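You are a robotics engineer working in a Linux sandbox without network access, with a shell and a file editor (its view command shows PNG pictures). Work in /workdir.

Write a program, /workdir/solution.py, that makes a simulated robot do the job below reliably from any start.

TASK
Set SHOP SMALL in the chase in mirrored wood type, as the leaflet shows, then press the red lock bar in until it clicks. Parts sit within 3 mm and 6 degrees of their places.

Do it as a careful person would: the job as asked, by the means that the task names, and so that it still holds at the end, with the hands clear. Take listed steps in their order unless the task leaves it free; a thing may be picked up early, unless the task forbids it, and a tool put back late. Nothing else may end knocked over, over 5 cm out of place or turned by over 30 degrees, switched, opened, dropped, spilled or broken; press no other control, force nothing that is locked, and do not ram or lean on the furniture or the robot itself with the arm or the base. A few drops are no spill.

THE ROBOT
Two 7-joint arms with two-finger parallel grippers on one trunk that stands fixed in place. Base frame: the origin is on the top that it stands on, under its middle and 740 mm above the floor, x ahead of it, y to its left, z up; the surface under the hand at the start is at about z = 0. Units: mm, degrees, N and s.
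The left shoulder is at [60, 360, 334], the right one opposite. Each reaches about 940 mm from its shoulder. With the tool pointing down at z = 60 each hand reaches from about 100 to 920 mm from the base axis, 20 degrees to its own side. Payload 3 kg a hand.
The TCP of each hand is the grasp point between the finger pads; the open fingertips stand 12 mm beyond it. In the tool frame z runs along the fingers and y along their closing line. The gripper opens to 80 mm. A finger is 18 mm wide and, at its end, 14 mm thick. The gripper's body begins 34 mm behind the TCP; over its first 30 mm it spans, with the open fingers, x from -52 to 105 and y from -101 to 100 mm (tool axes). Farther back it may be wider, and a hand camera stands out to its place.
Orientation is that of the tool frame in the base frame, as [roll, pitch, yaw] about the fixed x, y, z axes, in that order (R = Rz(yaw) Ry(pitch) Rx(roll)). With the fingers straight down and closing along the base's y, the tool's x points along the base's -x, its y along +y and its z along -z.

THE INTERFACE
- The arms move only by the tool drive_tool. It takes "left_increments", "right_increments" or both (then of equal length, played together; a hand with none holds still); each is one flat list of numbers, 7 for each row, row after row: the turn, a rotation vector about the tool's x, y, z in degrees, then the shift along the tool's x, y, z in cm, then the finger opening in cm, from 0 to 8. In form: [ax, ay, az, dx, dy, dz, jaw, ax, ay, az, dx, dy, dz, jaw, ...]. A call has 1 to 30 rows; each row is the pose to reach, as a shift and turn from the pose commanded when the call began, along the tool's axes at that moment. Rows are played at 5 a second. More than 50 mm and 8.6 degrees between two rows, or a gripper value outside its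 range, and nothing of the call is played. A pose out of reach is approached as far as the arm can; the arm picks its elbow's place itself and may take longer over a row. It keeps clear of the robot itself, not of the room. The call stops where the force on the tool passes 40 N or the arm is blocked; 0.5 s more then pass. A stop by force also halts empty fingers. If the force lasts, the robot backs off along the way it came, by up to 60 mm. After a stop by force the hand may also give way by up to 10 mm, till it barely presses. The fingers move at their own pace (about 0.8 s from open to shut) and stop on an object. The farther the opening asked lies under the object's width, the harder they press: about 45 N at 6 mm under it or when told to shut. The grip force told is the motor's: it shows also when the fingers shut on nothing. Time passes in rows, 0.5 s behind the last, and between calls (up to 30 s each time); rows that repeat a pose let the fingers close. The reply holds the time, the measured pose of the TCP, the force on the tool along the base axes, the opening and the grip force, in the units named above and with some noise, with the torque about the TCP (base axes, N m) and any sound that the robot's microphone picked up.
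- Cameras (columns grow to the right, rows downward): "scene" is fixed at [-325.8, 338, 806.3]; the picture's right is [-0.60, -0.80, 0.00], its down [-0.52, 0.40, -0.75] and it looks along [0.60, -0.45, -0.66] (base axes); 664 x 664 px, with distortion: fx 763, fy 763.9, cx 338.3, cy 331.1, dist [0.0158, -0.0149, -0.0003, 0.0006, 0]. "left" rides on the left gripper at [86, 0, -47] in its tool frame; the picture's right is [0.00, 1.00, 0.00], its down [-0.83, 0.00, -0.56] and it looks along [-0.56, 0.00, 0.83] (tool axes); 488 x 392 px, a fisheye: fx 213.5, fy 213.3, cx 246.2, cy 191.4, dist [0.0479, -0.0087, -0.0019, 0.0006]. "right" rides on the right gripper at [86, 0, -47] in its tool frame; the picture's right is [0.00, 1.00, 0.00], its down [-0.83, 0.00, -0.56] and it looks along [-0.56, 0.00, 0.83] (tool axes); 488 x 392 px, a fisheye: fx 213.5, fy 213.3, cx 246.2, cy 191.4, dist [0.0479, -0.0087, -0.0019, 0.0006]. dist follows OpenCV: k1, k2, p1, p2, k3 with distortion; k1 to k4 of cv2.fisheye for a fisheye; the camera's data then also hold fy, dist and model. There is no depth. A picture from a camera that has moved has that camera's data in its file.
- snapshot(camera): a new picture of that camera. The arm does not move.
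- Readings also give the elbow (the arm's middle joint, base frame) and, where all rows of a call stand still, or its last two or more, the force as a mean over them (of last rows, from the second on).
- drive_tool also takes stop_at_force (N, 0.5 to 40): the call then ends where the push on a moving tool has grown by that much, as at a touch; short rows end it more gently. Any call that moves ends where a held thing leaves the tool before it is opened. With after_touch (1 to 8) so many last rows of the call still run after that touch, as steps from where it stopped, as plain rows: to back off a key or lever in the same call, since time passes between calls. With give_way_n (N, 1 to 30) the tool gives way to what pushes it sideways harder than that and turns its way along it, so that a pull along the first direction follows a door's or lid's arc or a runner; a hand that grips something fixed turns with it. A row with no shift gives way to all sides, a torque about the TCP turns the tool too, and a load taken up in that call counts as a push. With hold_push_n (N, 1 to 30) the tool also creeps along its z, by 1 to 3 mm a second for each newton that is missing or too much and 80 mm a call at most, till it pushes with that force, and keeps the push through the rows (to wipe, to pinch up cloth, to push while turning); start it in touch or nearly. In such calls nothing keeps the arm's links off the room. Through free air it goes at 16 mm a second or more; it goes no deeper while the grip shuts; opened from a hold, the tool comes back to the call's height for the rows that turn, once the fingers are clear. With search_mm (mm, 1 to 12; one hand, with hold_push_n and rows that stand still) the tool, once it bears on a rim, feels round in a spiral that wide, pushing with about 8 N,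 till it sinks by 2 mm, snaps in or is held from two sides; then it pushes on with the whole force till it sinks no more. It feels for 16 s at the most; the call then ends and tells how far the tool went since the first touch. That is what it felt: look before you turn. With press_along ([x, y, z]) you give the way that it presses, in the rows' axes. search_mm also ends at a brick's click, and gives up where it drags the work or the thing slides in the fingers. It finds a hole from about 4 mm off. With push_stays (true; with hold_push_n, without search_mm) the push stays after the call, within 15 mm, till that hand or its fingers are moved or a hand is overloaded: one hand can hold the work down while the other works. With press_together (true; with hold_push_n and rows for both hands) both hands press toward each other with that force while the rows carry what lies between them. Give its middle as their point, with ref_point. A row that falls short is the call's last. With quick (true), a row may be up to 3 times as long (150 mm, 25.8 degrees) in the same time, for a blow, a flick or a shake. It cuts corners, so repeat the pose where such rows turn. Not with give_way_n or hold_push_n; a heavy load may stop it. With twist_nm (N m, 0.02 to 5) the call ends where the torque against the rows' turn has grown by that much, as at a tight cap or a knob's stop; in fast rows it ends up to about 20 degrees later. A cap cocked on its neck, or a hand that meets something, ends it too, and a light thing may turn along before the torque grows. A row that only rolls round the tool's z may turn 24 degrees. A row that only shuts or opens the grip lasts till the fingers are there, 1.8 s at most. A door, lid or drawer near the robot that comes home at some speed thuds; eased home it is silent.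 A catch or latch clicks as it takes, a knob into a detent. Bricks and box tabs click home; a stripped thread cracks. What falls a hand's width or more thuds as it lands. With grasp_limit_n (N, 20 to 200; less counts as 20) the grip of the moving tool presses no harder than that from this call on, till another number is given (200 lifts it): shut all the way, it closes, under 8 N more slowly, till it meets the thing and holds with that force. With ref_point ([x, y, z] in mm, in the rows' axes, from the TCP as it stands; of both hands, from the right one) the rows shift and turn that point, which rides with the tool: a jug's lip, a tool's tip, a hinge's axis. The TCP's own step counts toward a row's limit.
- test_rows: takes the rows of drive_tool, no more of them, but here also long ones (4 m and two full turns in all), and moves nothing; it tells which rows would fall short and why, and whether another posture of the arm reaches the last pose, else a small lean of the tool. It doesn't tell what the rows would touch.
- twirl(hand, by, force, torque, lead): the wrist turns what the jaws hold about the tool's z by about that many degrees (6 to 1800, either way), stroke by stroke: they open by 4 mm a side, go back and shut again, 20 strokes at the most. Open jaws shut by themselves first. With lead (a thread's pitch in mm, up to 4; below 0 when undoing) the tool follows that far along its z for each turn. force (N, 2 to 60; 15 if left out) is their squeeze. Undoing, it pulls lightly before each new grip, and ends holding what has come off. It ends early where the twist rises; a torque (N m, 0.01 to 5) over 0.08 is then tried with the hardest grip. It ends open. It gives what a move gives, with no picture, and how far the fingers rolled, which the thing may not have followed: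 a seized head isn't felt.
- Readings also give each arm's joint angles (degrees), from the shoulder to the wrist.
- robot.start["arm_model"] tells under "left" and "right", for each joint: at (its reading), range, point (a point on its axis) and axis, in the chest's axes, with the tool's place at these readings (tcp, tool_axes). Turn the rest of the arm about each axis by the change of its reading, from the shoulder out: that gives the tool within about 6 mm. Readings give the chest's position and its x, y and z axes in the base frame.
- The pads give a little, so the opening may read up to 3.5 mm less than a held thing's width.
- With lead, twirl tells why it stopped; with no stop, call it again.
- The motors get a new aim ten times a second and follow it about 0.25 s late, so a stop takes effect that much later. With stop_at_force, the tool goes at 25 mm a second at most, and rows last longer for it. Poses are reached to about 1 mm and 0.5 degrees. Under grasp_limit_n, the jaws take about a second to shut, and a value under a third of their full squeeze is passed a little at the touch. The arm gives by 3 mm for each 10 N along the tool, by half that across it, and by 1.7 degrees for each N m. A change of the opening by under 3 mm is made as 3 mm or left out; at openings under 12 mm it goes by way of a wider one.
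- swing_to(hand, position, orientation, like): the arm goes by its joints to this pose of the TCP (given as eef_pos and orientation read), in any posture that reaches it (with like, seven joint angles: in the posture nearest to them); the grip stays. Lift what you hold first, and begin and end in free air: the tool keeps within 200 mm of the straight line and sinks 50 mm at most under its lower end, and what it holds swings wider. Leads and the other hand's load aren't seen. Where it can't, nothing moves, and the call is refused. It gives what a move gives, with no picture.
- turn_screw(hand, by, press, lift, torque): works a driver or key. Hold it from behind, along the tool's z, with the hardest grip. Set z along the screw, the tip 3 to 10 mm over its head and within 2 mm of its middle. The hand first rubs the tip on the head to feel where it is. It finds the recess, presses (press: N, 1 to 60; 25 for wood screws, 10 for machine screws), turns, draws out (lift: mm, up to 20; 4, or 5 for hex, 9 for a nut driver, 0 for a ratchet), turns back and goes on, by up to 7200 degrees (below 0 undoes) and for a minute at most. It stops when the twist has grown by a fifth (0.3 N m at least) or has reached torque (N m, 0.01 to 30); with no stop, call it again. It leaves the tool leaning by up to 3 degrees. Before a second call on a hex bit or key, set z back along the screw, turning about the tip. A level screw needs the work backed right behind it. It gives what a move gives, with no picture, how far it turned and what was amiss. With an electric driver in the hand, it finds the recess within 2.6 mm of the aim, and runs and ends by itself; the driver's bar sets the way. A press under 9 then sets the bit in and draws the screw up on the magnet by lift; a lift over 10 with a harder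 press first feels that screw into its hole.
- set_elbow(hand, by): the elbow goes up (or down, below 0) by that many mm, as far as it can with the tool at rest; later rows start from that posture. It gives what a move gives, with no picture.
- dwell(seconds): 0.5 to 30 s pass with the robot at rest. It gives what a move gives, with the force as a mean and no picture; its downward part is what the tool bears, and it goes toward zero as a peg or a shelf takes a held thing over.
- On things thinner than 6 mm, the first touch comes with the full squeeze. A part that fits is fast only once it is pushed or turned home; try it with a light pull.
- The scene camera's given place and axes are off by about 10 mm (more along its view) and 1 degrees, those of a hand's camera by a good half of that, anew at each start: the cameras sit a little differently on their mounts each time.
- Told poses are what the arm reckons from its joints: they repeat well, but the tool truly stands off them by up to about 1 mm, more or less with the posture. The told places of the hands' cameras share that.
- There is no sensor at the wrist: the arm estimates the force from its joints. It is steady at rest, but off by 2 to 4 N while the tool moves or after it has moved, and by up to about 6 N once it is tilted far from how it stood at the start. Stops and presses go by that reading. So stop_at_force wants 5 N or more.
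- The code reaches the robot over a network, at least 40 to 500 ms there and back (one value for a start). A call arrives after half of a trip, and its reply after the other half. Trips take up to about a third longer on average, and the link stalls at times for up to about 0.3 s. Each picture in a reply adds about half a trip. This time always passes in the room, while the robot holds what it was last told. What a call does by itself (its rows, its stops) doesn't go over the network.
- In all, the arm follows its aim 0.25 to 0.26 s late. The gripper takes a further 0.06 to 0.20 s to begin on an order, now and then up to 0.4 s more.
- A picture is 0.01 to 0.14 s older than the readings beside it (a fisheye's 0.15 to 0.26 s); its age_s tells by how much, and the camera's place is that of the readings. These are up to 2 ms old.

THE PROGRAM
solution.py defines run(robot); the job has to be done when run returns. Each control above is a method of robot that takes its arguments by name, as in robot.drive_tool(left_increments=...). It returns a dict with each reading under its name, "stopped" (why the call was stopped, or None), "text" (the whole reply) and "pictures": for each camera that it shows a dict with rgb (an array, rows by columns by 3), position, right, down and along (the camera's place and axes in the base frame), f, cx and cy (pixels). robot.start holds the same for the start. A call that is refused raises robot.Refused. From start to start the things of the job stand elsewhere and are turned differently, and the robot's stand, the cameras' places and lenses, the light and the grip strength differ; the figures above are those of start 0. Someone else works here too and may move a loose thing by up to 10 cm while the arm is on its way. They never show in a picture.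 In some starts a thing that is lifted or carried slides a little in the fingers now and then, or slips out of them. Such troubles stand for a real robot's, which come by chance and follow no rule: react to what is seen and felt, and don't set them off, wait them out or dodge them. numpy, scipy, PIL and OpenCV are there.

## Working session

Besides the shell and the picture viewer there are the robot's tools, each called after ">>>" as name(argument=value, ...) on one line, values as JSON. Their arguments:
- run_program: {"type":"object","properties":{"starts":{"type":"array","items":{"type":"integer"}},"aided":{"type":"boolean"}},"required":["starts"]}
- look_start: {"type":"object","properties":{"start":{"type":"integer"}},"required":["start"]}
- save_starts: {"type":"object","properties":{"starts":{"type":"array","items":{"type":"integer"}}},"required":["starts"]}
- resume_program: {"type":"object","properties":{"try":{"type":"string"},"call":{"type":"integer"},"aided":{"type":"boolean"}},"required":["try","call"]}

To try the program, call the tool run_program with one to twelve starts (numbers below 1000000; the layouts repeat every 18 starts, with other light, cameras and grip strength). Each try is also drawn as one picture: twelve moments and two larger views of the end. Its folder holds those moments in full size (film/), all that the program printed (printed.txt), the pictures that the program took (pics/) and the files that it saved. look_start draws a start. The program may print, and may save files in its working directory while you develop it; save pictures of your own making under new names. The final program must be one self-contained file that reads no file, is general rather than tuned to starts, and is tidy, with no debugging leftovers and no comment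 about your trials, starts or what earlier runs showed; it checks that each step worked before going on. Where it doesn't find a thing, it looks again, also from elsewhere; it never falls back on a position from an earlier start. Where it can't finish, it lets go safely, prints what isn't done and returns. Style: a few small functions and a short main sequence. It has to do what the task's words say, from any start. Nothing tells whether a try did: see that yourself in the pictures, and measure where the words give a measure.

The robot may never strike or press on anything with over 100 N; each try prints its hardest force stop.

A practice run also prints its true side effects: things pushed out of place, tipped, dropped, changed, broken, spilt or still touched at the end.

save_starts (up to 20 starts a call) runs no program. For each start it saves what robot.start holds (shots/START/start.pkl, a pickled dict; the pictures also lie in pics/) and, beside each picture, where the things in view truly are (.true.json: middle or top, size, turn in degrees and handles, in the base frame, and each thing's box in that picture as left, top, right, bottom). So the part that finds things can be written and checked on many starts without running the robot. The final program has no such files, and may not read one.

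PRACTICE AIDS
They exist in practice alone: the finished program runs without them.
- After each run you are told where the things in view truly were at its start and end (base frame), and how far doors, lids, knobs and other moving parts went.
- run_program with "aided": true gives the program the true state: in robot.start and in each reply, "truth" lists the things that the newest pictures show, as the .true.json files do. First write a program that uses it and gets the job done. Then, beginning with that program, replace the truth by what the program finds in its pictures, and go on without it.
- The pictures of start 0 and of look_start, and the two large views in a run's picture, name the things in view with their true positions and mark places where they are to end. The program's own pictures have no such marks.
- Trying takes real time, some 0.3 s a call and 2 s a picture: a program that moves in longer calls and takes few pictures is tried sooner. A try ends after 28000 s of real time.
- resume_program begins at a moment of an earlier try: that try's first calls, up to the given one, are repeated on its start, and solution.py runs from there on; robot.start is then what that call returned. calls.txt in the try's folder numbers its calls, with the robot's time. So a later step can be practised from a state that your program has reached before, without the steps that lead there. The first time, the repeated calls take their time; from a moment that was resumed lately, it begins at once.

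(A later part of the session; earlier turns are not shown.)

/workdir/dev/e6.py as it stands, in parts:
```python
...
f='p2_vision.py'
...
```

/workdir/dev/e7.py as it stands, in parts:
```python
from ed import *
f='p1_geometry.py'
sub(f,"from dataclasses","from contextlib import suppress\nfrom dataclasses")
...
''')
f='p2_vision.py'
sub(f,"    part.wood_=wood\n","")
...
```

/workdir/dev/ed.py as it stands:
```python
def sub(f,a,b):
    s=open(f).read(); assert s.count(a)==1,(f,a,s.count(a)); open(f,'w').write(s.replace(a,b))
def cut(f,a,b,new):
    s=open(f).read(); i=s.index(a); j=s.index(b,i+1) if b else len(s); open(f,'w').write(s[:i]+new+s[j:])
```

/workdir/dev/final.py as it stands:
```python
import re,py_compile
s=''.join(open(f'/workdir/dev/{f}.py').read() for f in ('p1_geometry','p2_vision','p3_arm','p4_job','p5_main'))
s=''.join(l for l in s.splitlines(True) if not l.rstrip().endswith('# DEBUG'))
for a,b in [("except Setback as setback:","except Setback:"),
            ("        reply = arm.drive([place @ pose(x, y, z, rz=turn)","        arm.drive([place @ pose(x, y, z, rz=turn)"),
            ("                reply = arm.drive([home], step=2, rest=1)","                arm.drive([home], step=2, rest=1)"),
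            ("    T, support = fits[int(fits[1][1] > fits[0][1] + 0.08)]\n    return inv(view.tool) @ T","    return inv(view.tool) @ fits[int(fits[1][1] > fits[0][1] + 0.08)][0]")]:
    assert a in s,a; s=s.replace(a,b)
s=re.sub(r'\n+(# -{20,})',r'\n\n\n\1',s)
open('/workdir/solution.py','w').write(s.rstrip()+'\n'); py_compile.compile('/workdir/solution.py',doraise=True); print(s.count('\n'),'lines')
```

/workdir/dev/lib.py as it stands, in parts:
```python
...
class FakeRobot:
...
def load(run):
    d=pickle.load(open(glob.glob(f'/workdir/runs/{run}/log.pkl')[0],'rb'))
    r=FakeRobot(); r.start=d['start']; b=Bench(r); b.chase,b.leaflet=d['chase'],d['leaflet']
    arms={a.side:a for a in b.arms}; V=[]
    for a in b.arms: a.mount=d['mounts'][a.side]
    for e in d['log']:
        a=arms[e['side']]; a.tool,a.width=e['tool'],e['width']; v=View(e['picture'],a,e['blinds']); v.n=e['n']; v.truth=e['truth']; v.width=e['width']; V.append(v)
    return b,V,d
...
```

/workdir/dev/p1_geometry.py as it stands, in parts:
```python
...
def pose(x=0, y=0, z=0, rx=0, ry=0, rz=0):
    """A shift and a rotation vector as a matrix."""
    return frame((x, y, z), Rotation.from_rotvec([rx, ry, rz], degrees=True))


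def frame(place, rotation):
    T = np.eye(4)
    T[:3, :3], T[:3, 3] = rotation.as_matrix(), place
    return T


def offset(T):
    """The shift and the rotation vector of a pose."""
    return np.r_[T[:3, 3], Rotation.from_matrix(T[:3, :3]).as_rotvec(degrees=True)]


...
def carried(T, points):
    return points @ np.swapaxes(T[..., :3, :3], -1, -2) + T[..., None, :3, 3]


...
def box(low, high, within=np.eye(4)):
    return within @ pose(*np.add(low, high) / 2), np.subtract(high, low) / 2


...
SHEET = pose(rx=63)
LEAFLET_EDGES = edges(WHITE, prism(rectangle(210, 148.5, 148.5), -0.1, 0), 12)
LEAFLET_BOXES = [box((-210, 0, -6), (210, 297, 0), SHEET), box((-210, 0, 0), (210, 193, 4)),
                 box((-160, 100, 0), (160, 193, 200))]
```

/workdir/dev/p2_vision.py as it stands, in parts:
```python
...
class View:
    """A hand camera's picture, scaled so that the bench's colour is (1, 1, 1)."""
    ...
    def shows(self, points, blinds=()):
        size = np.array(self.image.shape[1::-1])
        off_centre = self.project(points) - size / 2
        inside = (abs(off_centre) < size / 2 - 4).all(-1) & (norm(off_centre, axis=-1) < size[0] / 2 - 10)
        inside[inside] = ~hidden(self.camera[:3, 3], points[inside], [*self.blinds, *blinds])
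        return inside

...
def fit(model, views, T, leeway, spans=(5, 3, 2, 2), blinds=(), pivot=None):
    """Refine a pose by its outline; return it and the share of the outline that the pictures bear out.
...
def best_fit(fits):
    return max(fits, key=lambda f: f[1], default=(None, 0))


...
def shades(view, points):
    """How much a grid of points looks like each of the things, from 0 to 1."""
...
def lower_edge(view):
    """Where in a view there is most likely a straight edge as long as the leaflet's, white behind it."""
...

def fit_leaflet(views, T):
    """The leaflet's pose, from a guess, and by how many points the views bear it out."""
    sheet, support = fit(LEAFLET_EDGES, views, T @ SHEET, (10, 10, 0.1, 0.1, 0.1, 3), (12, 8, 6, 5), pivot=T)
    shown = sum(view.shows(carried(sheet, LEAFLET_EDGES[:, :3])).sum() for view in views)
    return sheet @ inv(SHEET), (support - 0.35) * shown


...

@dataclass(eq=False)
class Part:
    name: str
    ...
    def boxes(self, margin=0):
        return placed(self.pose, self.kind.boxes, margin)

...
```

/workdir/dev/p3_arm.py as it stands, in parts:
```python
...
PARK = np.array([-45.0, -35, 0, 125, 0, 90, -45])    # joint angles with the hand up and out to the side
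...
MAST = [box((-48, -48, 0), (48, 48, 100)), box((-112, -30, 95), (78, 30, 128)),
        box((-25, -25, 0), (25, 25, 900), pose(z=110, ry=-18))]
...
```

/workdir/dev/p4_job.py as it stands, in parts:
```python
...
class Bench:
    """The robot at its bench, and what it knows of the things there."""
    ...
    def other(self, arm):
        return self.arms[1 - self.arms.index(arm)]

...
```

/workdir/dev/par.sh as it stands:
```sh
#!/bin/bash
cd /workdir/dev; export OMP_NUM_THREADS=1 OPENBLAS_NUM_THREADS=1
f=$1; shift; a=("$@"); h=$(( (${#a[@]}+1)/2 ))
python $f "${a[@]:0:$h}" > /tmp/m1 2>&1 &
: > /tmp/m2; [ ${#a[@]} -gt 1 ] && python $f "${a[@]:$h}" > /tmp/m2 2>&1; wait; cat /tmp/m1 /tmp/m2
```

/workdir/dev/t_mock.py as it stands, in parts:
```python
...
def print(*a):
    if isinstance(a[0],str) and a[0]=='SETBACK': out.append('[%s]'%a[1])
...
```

```bash
cd /workdir/dev; cat > leaflib.py <<'E'
exec(open('/workdir/dev/lib.py').read())
from PIL import Image
TRUTH,START,SETS=pickle.load(open('leafset.pkl','rb'))
CAM=frame((86,0,-47),Rotation.from_matrix(np.array([(0,1,0),(-0.827,0,-0.5625),(-0.5625,0,0.827)]).T))
def views_of(pics,n=4):
    r=FakeRobot(); r.start=START; b=Bench(r); V=[]
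    for j in pics[:n]:
        p=json.load(open(j)); p['rgb']=np.array(Image.open(j[:-4]+'png').convert('RGB'))
        a=b.arms['right' in j.split('/')[-1]]
        a.tool=frame(p['position'],Rotation.from_matrix(np.column_stack([p['right'],p['down'],p['along']])))@inv(CAM); a.width=80
        V.append(View(p,a,MAST+a.base+b.other(a).boxes(PARK)))
    return b,V
def true_leaflet(s):
    c,y=TRUTH[s%18]; return pose(*c[:2],rz=y)@pose(y=-67.4)
def err(T,s):
    if T is None: return np.full(3,999.)
    return offset(inv(true_leaflet(s))@T)[[0,1,5]]
E
cat > t_leaf.py <<'E'
exec(open('/workdir/dev/leaflib.py').read())
part=int(sys.argv[1]); seen=set()
for i,(name,s,pics) in enumerate(SETS):
    if s in seen and s!=114: continue
    seen.add(s)
    if i%2!=part: continue
    b,V=views_of(pics)
    F=[fit_leaflet(V,lower_edge(v)) for v in V]; T,p=best_fit(F)
    good=[f[1] for f in F if norm(err(f[0],s))<30]; bad=[f[1] for f in F if norm(err(f[0],s))>=30]
    print(name,err(T,s),'%.0f'%p,'good',np.round(good),'bad',np.round(bad),'at truth %.0f'%fit_leaflet(V,true_leaflet(s))[1],'<<<<' if norm(err(T,s))>25 else '',flush=True)
E
timeout 570 ./par.sh t_leaf.py 0 1 | cut -c1-150
```

```text
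019_start1 [  5.  -27.3   1. ] 71 good [71. 67. 68. 65.] bad [] at truth 19 <<<<
019_start4 [  8.  -29.9   0.5] 153 good [117.] bad [129. 153. 147.] at truth 58 <<<<
019_start6 [  4.9 -29.5   0.4] 160 good [160. 145.] bad [ 37. 131.] at truth 36 <<<<
020_start11 [ -1.6 -29.8   0.2] 211 good [150. 211.] bad [10. 17.] at truth -57 <<<<
020_start14 [  1.1 -27.1   0.2] 202 good [202. 202. 202. 202.] bad [] at truth 210 <<<<
020_start16 [  1.3 -27.5   0.1] 174 good [155. 148. 174.] bad [22.] at truth 150 <<<<
020_start2 [  0.1 -15.    0.5] 100 good [ 97.  82. 100.] bad [58.] at truth 106 
020_start9 [ -0.1 -28.4  -0.3] 138 good [138. 115.] bad [135. 133.] at truth -13 <<<<
024_start13 [ -3.2 -37.8  -0.8] 126 good [107.] bad [126.  34. 120.] at truth 103 <<<<
030_start19 [  3.2 -25.3  -0.5] 252 good [252. 248. 249.] bad [132.] at truth 249 <<<<
030_start21 [  2.6 -27.2  -0.5] 126 good [103. 126.] bad [32. -7.] at truth 89 <<<<
030_start23 [ -1.7 -29.9   0.4] 236 good [236. 236. 234. 234.] bad [] at truth 229 <<<<
030_start25 [ -0.2 -27.4   0.2] 188 good [182. 188.] bad [80. 33.] at truth 148 <<<<
030_start27 [ -4.5 -28.2   0.7] 107 good [ 66. 107. 104. 106.] bad [] at truth 131 <<<<
030_start29 [  1.6 -24.3   0.3] 180 good [180. 178.] bad [-31.   0.] at truth 97 
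033_start30 [  2.2 -33.   -1.8] 138 good [] bad [ 79.  86. 138. 131.] at truth -33 <<<<
033_start32 [  1.8 -25.5  -0.6] 3 good [ 3. -1. -2. -1.] bad [] at truth 38 <<<<
033_start34 [ -0.1 -23.9   1.2] 77 good [70. 77.] bad [ 49. -21.] at truth 56 
033_start36 [  3.1 -26.   -0.5] 114 good [114. 110. 101.] bad [38.] at truth 77 <<<<
033_start38 [ -0.4 -27.5  -0.9] 181 good [181. 178. 178.] bad [98.] at truth 176 <<<<
034_start39 [ -2.4 -26.5  -0.4] 73 good [57. 73. 68. 66.] bad [] at truth 59 <<<<
034_start41 [  2.  -13.4   0.9] 144 good [144. 113.] bad [34. 70.] at truth 143 
034_start43 [  0.7 -27.9  -0.2] 215 good [210. 213. 215.] bad [130.] at truth 222 <<<<
034_start45 [ -2.2 -27.8   0.3] 91 good [91. 89.] bad [33. 42.] at truth 54 <<<<
034_start47 [  0.3 -27.2   0. ] 134 good [129. 134.] bad [-14.  -3.] at truth 34 <<<<
034_start49 [  0.6 -24.9  -0.5] 103 good [ 67. 103. 101. 103.] bad [] at truth 24 
035_start50 [ -2.1 -30.3   0.1] 282 good [] bad [282. 282.  39. 282.] at truth -28 <<<<
035_start52 [  1.8 -31.1   0.4] 126 good [57.] bad [ 11. 126.  16.] at truth 57 <<<<
035_start54 [ -6.  -30.5  -0.6] 114 good [] bad [111. -30. 114. 114.] at truth 35 <<<<
035_start56 [ -1.2 -27.    0.9] 211 good [211. 209. 205. 209.] bad [] at truth 9 <<<<
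035_start62 [ -4.7 -30.6  -0.2] 140 good [] bad [135. 136. 138. 140.] at truth 62 <<<<
035_start69 [  4.6 -28.1   0.8] 72 good [66. 60. 72.] bad [18.] at truth 17 <<<<
036_start71 [ -0.8 -22.1  -0.6] 141 good [141. 137. 139. 139.] bad [] at truth 143 
036_start73 [ -1.9 -28.1   0.7] 104 good [104. 102. 102.  28.] bad [] at truth 39 <<<<
036_start75 [  0.1 -29.5  -2.5] 74 good [69. 19. 72. 74.] bad [] at truth 10 <<<<
036_start77 [ -5.  -25.1   0.2] 193 good [192. 193. 193. 192.] bad [] at truth 192 <<<<
036_start79 [  9.4 -25.9  -0.4] 125 good [120. 122. 125.] bad [59.] at truth 34 <<<<
036_start81 [ -4.  -25.4   1.1] 123 good [109. 123.  72. 119.] bad [] at truth 63 <<<<
038_start82 [ -5.1 -22.9   0. ] 234 good [234. 164.] bad [14. 97.] at truth 210 
038_start84 [  0.2 -29.7  -0.6] 221 good [219. 221. 221.] bad [177.] at truth 224 <<<<
038_start86 [  5.7 -21.1  -0.5] 93 good [93. 67.] bad [66. 66.] at truth -10 
038_start88 [ -4.5 -28.5   1. ] 147 good [116.  81. 147.] bad [62.] at truth 85 <<<<
038_start90 [  9.5 -22.8  -0.8] 175 good [169. 175.] bad [ 94. -32.] at truth 173 
038_start92 [  7.9 -27.    0.5] 165 good [165. 164. 164. 163.] bad [] at truth 162 <<<<
041_start100 [ -0.2 -28.1   0.1] 216 good [212. 214. 216.] bad [82.] at truth 214 <<<<
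041_start102 [  1.2 -27.3  -1. ] 208 good [204. 205. 208.] bad [167.] at truth -13 <<<<
041_start104 [  4.9 -25.1  -0.1] 156 good [156. 112. 156. 156.] bad [] at truth 4 <<<<
041_start94 [  0.4 -25.    0.5] 196 good [143. 195. 196. 196.] bad [] at truth 25 <<<<
041_start97 [  2.7 -25.6  -0.3] 128 good [119. 128.] bad [60. 72.] at truth 125 <<<<
041_start99 [  4.  -29.    0.8] 197 good [162. 189. 197.] bad [41.] at truth 38 <<<<
046_start112 [ -0.9 -19.7   0.2] 114 good [114. 114. 114. 110.] bad [] at truth 139 
046_start114 [-10.2 -28.   -1.9] 30 good [30.] bad [-40.  28. -20.] at truth 45 <<<<
046_start116 [  3.9 -32.   -0.1] 89 good [] bad [89. 69. 85. 79.] at truth 25 <<<<
046_start118 [  3.9 -28.1  -0.2] 250 good [250. 227. 250.] bad [100.] at truth 250 <<<<
046_start120 [ -4.5 -25.   -0.2] 146 good [146. 143. 144.] bad [68.] at truth 150 <<<<
046_start122 [  4.8 -24.8  -0.4] 154 good [150. 140. 154. 148.] bad [] at truth 10 <<<<
047_start114 [203.8 187.   91.7] 32 good [-10.] bad [-32.  32.   1.] at truth 44 <<<<
019_start3 [  3.8 -25.9  -0.1] 150 good [150. 125. 120.] bad [22.] at truth 117 <<<<
019_start5 [  2.  -16.    1.8] 134 good [134. 131.] bad [124.  40.] at truth 142 
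020_start10 [  5.7 -25.7   0.4] 98 good [98. 98.] bad [47. 28.] at truth 98 <<<<
020_start12 [  8.6 -22.8  -0.3] 140 good [140. 118. 137.] bad [37.] at truth 135 
020_start15 [ -1.6 -30.1  -0.5] 117 good [-8.] bad [117. 115.  59.] at truth -15 <<<<
020_start17 [  1.  -28.5   0. ] 129 good [129. 122. 124.] bad [113.] at truth 23 <<<<
020_start7 [  2.2 -24.8  -1. ] 157 good [125. 157. 145.] bad [81.] at truth 138 
024_start8 [ -0.5 -26.3   0.6] 144 good [142. 144. 139.] bad [53.] at truth 144 <<<<
029_start0 [ -3.6 -25.9  -0.6] 141 good [141. 141. 137.] bad [17.] at truth 53 <<<<
030_start18 [  1.7 -25.8  -0.2] 49 good [49. 49. 49.] bad [23.] at truth 50 <<<<
030_start20 [  1.6 -29.7   0.3] 85 good [84. 85. 81.] bad [35.] at truth -11 <<<<
030_start22 [  4.5 -28.1  -0.1] 127 good [127. 115. 115.] bad [73.] at truth 45 <<<<
030_start24 [ -0.6 -30.2   1. ] 244 good [] bad [154. 244.  53. 206.] at truth -15 <<<<
030_start26 [ -1.5 -36.3  -0.3] 170 good [85. 76.] bad [170.  84.] at truth -23 <<<<
030_start28 [  0.1 -26.5   0.3] 114 good [ 93.  96. 114.] bad [19.] at truth -6 <<<<
033_start31 [  1.1 -30.8  -0.6] 116 good [] bad [101. 116. 105. 105.] at truth 50 <<<<
033_start33 [ -2.4 -28.3  -0.3] 244 good [240. 244.] bad [126. 104.] at truth 28 <<<<
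033_start35 [ -0.4 -29.2   0.4] 243 good [243. 243. 241. 243.] bad [] at truth 40 <<<<
033_start37 [ -0.6 -24.7   0.1] 157 good [153. 155. 151. 157.] bad [] at truth 155 
034_start40 [ -2.6 -28.1   0.8] 185 good [180. 185. 181. 185.] bad [] at truth 45 <<<<
034_start42 [  3.8 -27.1  -0. ] 167 good [167. 165. 164.] bad [26.] at truth 48 <<<<
034_start44 [ -4.4 -23.2  -0.9] 83 good [52. 83. 57. 40.] bad [] at truth 65 
034_start46 [ -0.6 -29.3   0. ] 213 good [210. 203. 213.] bad [111.] at truth 203 <<<<
034_start48 [  3.1 -29.4  -1.4] 181 good [175. 180. 181.] bad [124.] at truth 87 <<<<
035_start51 [ -3.4 -32.6  -0.9] 108 good [] bad [108.  46. 108.  37.] at truth 87 <<<<
035_start53 [ -1.2 -27.3  -0.4] 271 good [271. 271. 268. 268.] bad [] at truth 42 <<<<
035_start55 [-10.1 -29.9   0.2] 204 good [] bad [195. 204. 199. 165.] at truth -2 <<<<
035_start60 [ -2.5 -26.9   0.4] 276 good [274. 276. 273.] bad [42.] at truth 4 <<<<
035_start64 [  3.6 -30.7  -0.8] 122 good [] bad [122. 119. 115. 116.] at truth 101 <<<<
036_start70 [ -3.7 -29.2   1.1] 138 good [137. 138. 138.] bad [34.] at truth 134 <<<<
036_start72 [ -4.1 -32.4  -0.9] 125 good [87.] bad [125.  20. 125.] at truth 55 <<<<
036_start74 [  4.6 -26.    0.5] 217 good [217. 217. 217.] bad [47.] at truth 215 <<<<
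036_start76 [ -3.5 -30.2  -0.4] 253 good [] bad [244. 253. 246. 246.] at truth -5 <<<<
036_start78 [ -1.6 -28.    0.4] 231 good [217. 218. 231. 217.] bad [] at truth 3 <<<<
036_start80 [-187.5  402.5  -92. ] 48 good [29. 10.] bad [48. -9.] at truth 20 <<<<
038_start83 [  6.9 -25.7  -0.2] 150 good [150. 135.] bad [54. 35.] at truth -31 <<<<
038_start85 [  2.6 -27.3   1.7] 163 good [146. 163. 146. 147.] bad [] at truth 26 <<<<
038_start87 [ -1.8 -28.   -0.8] 180 good [180. 174.] bad [103.  90.] at truth 177 <<<<
038_start89 [  0.1 -28.2  -0.5] 89 good [89. 89.] bad [28. 30.] at truth 121 <<<<
038_start91 [  2.6 -27.   -0. ] 41 good [41. 34. 31. 41.] bad [] at truth 26 <<<<
038_start93 [  2.5 -26.8  -0.7] 228 good [226. 226. 226. 228.] bad [] at truth 226 <<<<
041_start101 [ 10.6 -22.9  -0. ] 178 good [178. 163.] bad [-8. 14.] at truth 83 <<<<
041_start103 [ -6.4 -24.3  -1.8] 53 good [53. 42. 42.] bad [46.] at truth 5 <<<<
041_start105 [ -2.7 -30.4  -1. ] 169 good [] bad [169.  80. 164.  56.] at truth 46 <<<<
041_start95 [  1.4 -25.7  -0.2] 86 good [78. 78. 84. 86.] bad [] at truth 80 <<<<
041_start98 [  6.5 -26.6  -0.5] 127 good [123. 118. 127.] bad [59.] at truth 26 <<<<
046_start113 [  1.6 -33.5   0.3] 171 good [] bad [154. 147. 171.  14.] at truth 12 <<<<
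046_start115 [ -0.2 -27.3  -0.1] 163 good [159. 159. 163. 159.] bad [] at truth 167 <<<<
046_start117 [  0.2 -30.7  -1. ] 177 good [172.] bad [176. 177.  41.] at truth 12 <<<<
046_start119 [ -3.3 -27.2   0.7] 102 good [ 73. 102.] bad [-27.  10.] at truth -17 <<<<
046_start121 [  0.7 -36.2   0. ] 163 good [37.] bad [163. 129.  49.] at truth 48 <<<<
046_start123 [ -0.4 -28.7   0.4] 72 good [72. 64. 67.] bad [3.] at truth 96 <<<<
048_start114 [203.6 186.9  91.7] 25 good [] bad [-40. -33.  25.   0.] at truth 35 <<<<
```

```bash
cd /workdir/dev; sed -i 's/pose(y=-67.4)/pose(y=-95)/' leaflib.py; cat > t_leaf.py <<'E'
exec(open('/workdir/dev/leaflib.py').read())
part=int(sys.argv[1]); seen=set(); R=[]
PAPER=carried(SHEET,np.array([(x,y,0.) for x in range(-200,201,20) for y in range(10,291,20)]))
def area(V,T):
    P=carried(T,PAPER); w=[];be=[]
    for v in V:
        ok=v.shows(P); sh=shades(v,P[None]); w+=list(sh['white'][0][ok]); be+=list(sh['bench'][0][ok])
    return len(w),np.mean(w+[0]),np.mean(be+[0])
for i,(name,s,pics) in enumerate(SETS):
    if s in seen and s!=114: continue
    seen.add(s)
    if i%2!=part: continue
    b,V=views_of(pics)
    G=[lower_edge(v) for v in V]
    F=[fit_leaflet(V,g) for g in G]
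    R.append((name,s,G,[(T,err(T,s),p,*area(V,T)) for T,p in F],area(V,true_leaflet(s))))
pickle.dump(R,open('/tmp/leaf%d.pkl'%part,'wb'))
E
timeout 570 ./par.sh t_leaf.py 0 1; python - <<'E'
import pickle,numpy as np
np.set_printoptions(suppress=True,precision=2,linewidth=170)
R=pickle.load(open('/tmp/leaf0.pkl','rb'))+pickle.load(open('/tmp/leaf1.pkl','rb'))
t=np.array([r[4] for r in R]); print('truth n,white,bench',np.percentile(t,[0,2,10,50,90,100],axis=0))
rows=np.array([(np.hypot(*f[1][:2]),abs(f[1][2]),*f[2:]) for r in R for f in r[3]])
for lo,hi in ((0,15),(15,30),(30,60),(60,120),(120,2000)):
    m=(rows[:,0]>=lo)&(rows[:,0]<hi); print(lo,hi,m.sum()); print(np.percentile(rows[m][:,1:],[0,10,50,90,100],axis=0).T)
for r in R:
    if r[1] in (114,80,32,91,103): print(r[0],np.array(r[4])); [print('   ',f[1],np.array(f[2:])) for f in r[3]]
E
```

```text
truth n,white,bench [[563.     0.52   0.02]
 [568.     0.55   0.03]
 [594.6    0.66   0.03]
 [722.5    0.71   0.06]
 [781.     0.75   0.1 ]
 [965.     0.84   0.55]]
0 15 341
[[  0.     0.12   0.45   1.05 179.9 ]
 [-31.7   66.4  138.2  226.37 282.36]
 [540.   596.   721.   768.   968.  ]
 [  0.32   0.67   0.72   0.76   0.84]
 [  0.02   0.03   0.05   0.08   0.56]]
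15 30 14
[[  0.01   0.16   0.54   2.87 179.67]
 [-29.78   1.4   49.28 117.83 124.6 ]
 [575.   588.5  726.   766.9  930.  ]
 [  0.33   0.63   0.68   0.71   0.75]
 [  0.05   0.06   0.09   0.18   0.47]]
30 60 32
[[  0.01   0.09   0.47   3.06   3.58]
 [-40.35 -30.9   51.41 110.14 132.02]
 [550.   593.1  670.   763.5  778.  ]
 [  0.59   0.63   0.66   0.68   0.74]
 [  0.07   0.1    0.13   0.18   0.22]]
60 120 13
[[  0.02   0.09   0.33   1.1  178.62]
 [ -6.69   4.96  39.92  97.   130.1 ]
 [564.   575.6  602.   729.4  763.  ]
 [  0.13   0.51   0.61   0.66   0.7 ]
 [  0.05   0.14   0.18   0.26   0.58]]
120 2000 40
[[  0.18   1.63  91.68 179.39 179.88]
 [-31.5   -8.41  27.12  53.13  62.15]
 [248.   256.7  535.   775.2  905.  ]
 [  0.15   0.23   0.61   0.76   0.81]
 [  0.     0.02   0.18   0.6    0.68]]
033_start32 [751.     0.69   0.07]
    [ 1.85  2.15 -0.63] [  2.63 746.     0.7    0.05]
    [-3.88  1.59 -0.87] [ -0.98 747.     0.72   0.06]
    [-3.63  1.81 -0.78] [ -1.65 746.     0.72   0.06]
    [-3.84  1.65 -0.9 ] [ -0.98 745.     0.72   0.06]
046_start114 [759.     0.75   0.07]
    [37.    0.94  3.34] [-40.35 748.     0.67   0.12]
    [-10.16  -0.43  -1.89] [ 29.59 762.     0.74   0.08]
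    [203.52 210.59  91.62] [ 28.44 539.     0.75   0.06]
    [-50.88  -5.52   1.26] [-20.47 773.     0.67   0.18]
047_start114 [757.     0.74   0.07]
    [37.54  1.    3.36] [-32.06 748.     0.67   0.12]
    [-18.07   5.88  -0.3 ] [ -9.83 749.     0.71   0.06]
    [203.82 214.59  91.67] [ 32.16 533.     0.75   0.04]
    [-48.52  -6.6    0.99] [  0.8  778.     0.65   0.2 ]
036_start80 [782.     0.72   0.07]
    [-187.53  430.08  -91.95] [ 47.5  333.     0.74   0.01]
    [-8.67  0.43  0.25] [ 29.01 771.     0.7    0.1 ]
    [-54.96   0.26  -0.15] [ -8.7  759.     0.66   0.15]
    [ 8.16 -0.74 -0.48] [  9.83 779.     0.71   0.08]
038_start91 [641.     0.71   0.05]
    [ 2.57  0.64 -0.04] [ 40.6  639.     0.71   0.05]
    [ 1.43  0.85 -0.35] [ 34.28 638.     0.71   0.05]
    [ 1.59  0.83 -0.31] [ 30.6  638.     0.71   0.05]
    [ 2.14  0.76 -0.18] [ 40.6  638.     0.71   0.04]
041_start103 [743.     0.7    0.06]
    [-6.37  3.35 -1.84] [ 53.01 732.     0.71   0.06]
    [  7.68 -17.81  -3.6 ] [ 45.73 772.     0.62   0.2 ]
    [-0.79  1.32 -0.31] [ 41.56 740.     0.71   0.06]
    [-7.56  2.35 -2.07] [ 42.1  735.     0.7    0.06]
048_start114 [758.     0.74   0.07]
    [36.66  0.79  3.24] [-39.75 748.     0.67   0.12]
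    [-36.83   4.77  -0.1 ] [-33.48 752.     0.69   0.1 ]
    [203.57 214.5   91.68] [ 25.2  533.     0.75   0.04]
    [-57.18  -7.07   0.94] [  0.44 778.     0.63   0.22]
```

```bash
cd /workdir/dev; python - <<'E'
from ed import *
sub('p1_geometry.py',"""LEAFLET_BOXES = [box(""","""PAPER = carried(SHEET, np.array([(x, y, 0) for x in range(-200, 201, 20) for y in range(10, 291, 20)]))
LEAFLET_BOXES = [box(""")
cut('p2_vision.py',"def fit_leaflet(views, T):","@dataclass(eq=False)\nclass Part",'''def whiteness(views, T):
    """By how many points the views show paper on the leaflet's sheet in this pose."""
    points = carried(T, PAPER)
    return sum((shades(view, points[None])['white'][0] - 0.35)[view.shows(points)].sum() for view in views)


def fit_leaflet(views, guess):
    """The leaflet's pose, from a guess, and by how many points the views bear it out."""
    T = max((guess @ pose(x) for x in range(-60, 61, 10)), key=lambda T: whiteness(views, T))
    sheet, support = fit(LEAFLET_EDGES, views, T @ SHEET, (10, 10, 0.1, 0.1, 0.1, 3), (12, 8, 6, 5), pivot=T)
    shown = sum(view.shows(carried(sheet, LEAFLET_EDGES[:, :3])).sum() for view in views)
    return sheet @ inv(SHEET), (support - 0.35) * shown + whiteness(views, sheet @ inv(SHEET))


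def find_leaflet(views):
    """The leaflet's pose; None if the views don't agree on one."""
    T, points = best_fit(fit_leaflet(views, lower_edge(view)) for view in views)
    return T if points > 150 else None


''')
E
cat > t_leaf.py <<'E'
exec(open('/workdir/dev/leaflib.py').read())
part=int(sys.argv[1]); R=[]
for i,(name,s,pics) in enumerate(SETS):
    if i%2!=part: continue
    b,V=views_of(pics)
    G=[lower_edge(v) for v in V]
    F=[fit_leaflet(V,g) for g in G]
    R.append((name,s,G,[(T,err(T,s),p,whiteness(V,T)) for T,p in F]))
pickle.dump(R,open('/tmp/leaf%d.pkl'%part,'wb'))
E
cat > t_leaf2.py <<'E'
import pickle,numpy as np
np.set_printoptions(suppress=True,precision=1,linewidth=170)
R=pickle.load(open('/tmp/leaf0.pkl','rb'))+pickle.load(open('/tmp/leaf1.pkl','rb'))
best=np.array([(*max(r[3],key=lambda f:f[2])[1],*max(r[3],key=lambda f:f[2])[2:]) for r in R]); print(len(R)); print(np.percentile(best,[0,2,10,50,90,98,100],axis=0))
out=[]
for r in R:
    bad=[f for f in r[3] if np.linalg.norm(f[1])>60]; good=[f for f in r[3] if np.linalg.norm(f[1])<20]
    out.append((max([f[2] for f in good]+[-999])-max([f[2] for f in bad]+[150]),len(good),r))
for m,n,r in sorted(out,key=lambda o:o[0])[:10]: print(r[0],'%.0f'%m,n,*['%s %.0f/%.0f'%f[1:] for f in r[3]])
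print('good counts',np.bincount([o[1] for o in out]))
print('bad scores',np.percentile([f[2] for r in R for f in r[3] if np.linalg.norm(f[1])>60],[0,50,90,100]))
E
timeout 575 ./par.sh t_leaf.py 0 1; python t_leaf2.py
```

```text
180
[[-10.  -10.   -2.5 269.6 152.5]
 [ -9.4  -7.   -1.4 288.6 186.4]
 [ -4.4  -3.2  -0.9 324.1 200.7]
 [  0.4  -0.1   0.  394.1 245.9]
 [  5.9   3.5   0.8 468.7 291.3]
 [  8.5  11.6   1.4 541.  303.3]
 [ 11.   14.6   1.9 635.1 352.8]]
030_start20 64 3 [ 1.6 -2.   0.3] 300/215 [ 1.6 -2.1  0.3] 300/215 [209.7 261.7  89.5] 236/193 [ 1.6 -2.1  0.3] 298/215
020_start2 86 3 [-0.  12.5  0.5] 280/174 [-9.3 -4.5  0.9] 315/185 [213.6 247.8  89.9] 229/182 [-0.1 12.6  0.5] 280/174
046_start119 102 2 [ 62.   97.1 179.6] 167/186 [ -84.8 -122.2 -179. ] -77/-50 [2.6 1.4 0.4] 265/192 [ 3.4 -0.6  1.1] 270/191
029_start2 109 3 [ 0.  12.4  0.4] 289/175 [-9.3 -4.7  0.9] 332/187 [213.7 269.   89.6] 222/179 [ 0.1 12.3  0.5] 281/176
028_start2 113 3 [ 0.  12.5  0.5] 280/176 [-9.5 -4.6  0.9] 344/187 [213.7 271.4  89.5] 231/178 [ 0.1 12.6  0.5] 281/177
038_start88 114 3 [-5.1  0.1  0.7] 323/186 [-7.1  2.9 -0.3] 274/192 [-6.1  1.5  0.2] 275/193 [105.8   0.8   0.3] 209/89
038_start91 120 4 [ 2.1  0.7 -0.2] 270/231 [ 1.9  0.8 -0.2] 268/231 [ 2.2  0.8 -0.2] 268/232 [ 1.9  0.8 -0.2] 266/231
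041_start98 121 3 [-202.1  217.5  -91.4] 288/229 [ 6.5  1.  -0.5] 408/281 [ 6.5  1.  -0.5] 408/281 [ 6.5  1.  -0.5] 408/281
033_start32 123 4 [-3.7  1.9 -0.8] 272/274 [-3.7  1.8 -0.9] 273/274 [-3.6  1.8 -0.8] 272/274 [-3.8  1.6 -0.9] 272/273
024_start2 123 3 [ 0.1 12.2  0.5] 273/175 [-10.   -4.8   0.9] 352/188 [214.  269.4  89.6] 229/178 [ 0.1 12.2  0.6] 274/176
good counts [  0   1  10  56 113]
bad scores [-96.9 170.5 245.4 287.8]
```

```bash
cd /workdir/dev; python - <<'E'
from ed import *
sub('p2_vision.py',"return T if points > 150 else None","return T if points > 250 else None")
E
cat > t_leaf3.py <<'E'
exec(open('/workdir/dev/leaflib.py').read())
part=int(sys.argv[1]); E=[]
for i,(name,s,pics) in enumerate(SETS):
    if i%2!=part or name<'033' or not os.path.exists(f'/workdir/runs/{name}/log.pkl'): continue
    d=pickle.load(open(f'/workdir/runs/{name}/log.pkl','rb'))
    moved={(tuple(t['centre']),t['yaw']) for e in d['log'] for t in e.get('truth') or [] if 'leaflet' in t['name']}
    r=FakeRobot(); r.start=d['start']; b=Bench(r); arms={a.side:a for a in b.arms}; V=[]
    for e in d['log'][:10]:
        a=arms[e['side']]; a.tool,a.width=e['tool'],e['width']; V.append(View(e['picture'],a,e['blinds']))
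    T=find_leaflet(V[:4])
    for a in b.arms: a.mount=d['mounts'][a.side]
    E.append(err(fit_leaflet(V,T)[0],s))
    if len(moved)>1 or norm(E[-1])>8: print(name,moved,E[-1],flush=True)
print(len(E),np.percentile(E,[0,50,100],axis=0))
E
timeout 575 ./par.sh t_leaf3.py 0 1
```

```text
26 [[-1.4 -0.3 -0.4]
 [ 0.1  1.7 -0. ]
 [ 2.1  4.1  0.7]]
033_start29 {((489.0, 62.0, 133.0), -34.0), ((454.0, 42.0, 133.0), -33.0), ((476.0, 31.0, 133.0), -42.0), ((452.0, 27.0, 133.0), -45.0), ((452.0, 28.0, 133.0), -45.0), ((487.0, 21.0, 133.0), -34.0)} [-2.   3.3  0.1]
037_start80 {((640.0, 190.0, 133.0), -90.0), ((610.0, 50.0, 133.0), -89.0), ((582.0, 37.0, 133.0), -90.0)} [ 1.1  0.9 -0.2]
28 [[-2.1  0.4 -0.6]
 [-0.1  2.  -0. ]
 [ 1.7  3.4  0.8]]
```

```bash
cd /workdir/dev; python final.py; cp ../solution.py final_v5.py; awk 'length>120' ../solution.py; grep -n "DEBUG\|truth\|open(\|print(" ../solution.py; python unused.py 2>/dev/null | head; python -m pyflakes ../solution.py 2>/dev/null; diff final_v4.py final_v5.py
```

```text
1548 lines
1545:        print(f"Not done: {trouble}. In the chase: {' '.join(part.name for part in bench.set) or 'nothing'}.")
unused def run
unused def __init__
unused def __init__
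unused def __init__
unused def __init__
unused def __init__
[(38, 'seat'), (37, 'guesses_at'), (30, 'plan_laying'), (29, 'fit'), (28, 'detour'), (24, 'find_edges'), (21, 'survey'), (21, 'push_up'), (20, 'line_up'), (19, 'postures'), (19, 'calibrate'), (18, 'find_parts')]
257a258
> PAPER = carried(SHEET, np.array([(x, y, 0) for x in range(-200, 201, 20) for y in range(10, 291, 20)]))
479c480,486
< def fit_leaflet(views, T):
---
> def whiteness(views, T):
>     """By how many points the views show paper on the leaflet's sheet in this pose."""
>     points = carried(T, PAPER)
>     return sum((shades(view, points[None])['white'][0] - 0.35)[view.shows(points)].sum() for view in views)
> 
> 
> def fit_leaflet(views, guess):
480a488
>     T = max((guess @ pose(x) for x in range(-60, 61, 10)), key=lambda T: whiteness(views, T))
483c491
<     return sheet @ inv(SHEET), (support - 0.35) * shown
---
>     return sheet @ inv(SHEET), (support - 0.35) * shown + whiteness(views, sheet @ inv(SHEET))
489c497
<     return T if points > 15 else None
---
>     return T if points > 250 else None
584a593
> LONG = ('strip', 'bar')
600c609,610
<     for rest in map(kind.resting, RESTS[:5 if kind.colour == 'brown' else 6]):
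---
>     propped = [pose(rx=roll) for roll in (-135, -45, 45, 135) if name in LONG]
>     for rest in map(kind.resting, RESTS[:5 if kind.colour == 'brown' else 6] + propped):
639a650,652
>     if name in LONG:    # their sides fit just as well when slid along
>         fits += [settle(Part(name, part.pose @ pose(x)), views, blinds + taken) for x in (-16, -8, 8, 16)
>                  for part, _ in sorted(fits, key=lambda f: -f[0].support)[:12]]
1200a1214
>     over_chase = hidden(part.middle, spots[:, :3, 3], placed(bench.chase, CHASE_PLATE, 20))
1217a1232
>             costs += over_chase * norm(move.grip.pose[:2, 3]) / 24    # held by an end, it could drop on to the type
1262a1278,1286
> def way_in(part, tool, opening):
>     """The poses that lead to a grip: from above, or along the fingers if the part overhangs them."""
>     above = [pose(*mm * unit((0, 0, 1) - tool[2, 1] * tool[:3, 1])) @ tool for mm in (30, 22, 14, 7)]
>     if distance(carried(np.array(above), hand_points(opening)), part.boxes()).min() > 0:
>         return above[:1]
>     behind = tool @ pose(z=-30)
>     return [raised(behind, LIFT - (behind - tool)[2, 3]), behind]
> 
> 
1266c1290
<     arm.drive([pose(*30 * unit((0, 0, 1) - tool[2, 1] * tool[:3, 1])) @ tool], move.grip.opening, rest=2)
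---
>     arm.drive(way_in(part, tool, move.grip.opening), move.grip.opening, rest=2)
```

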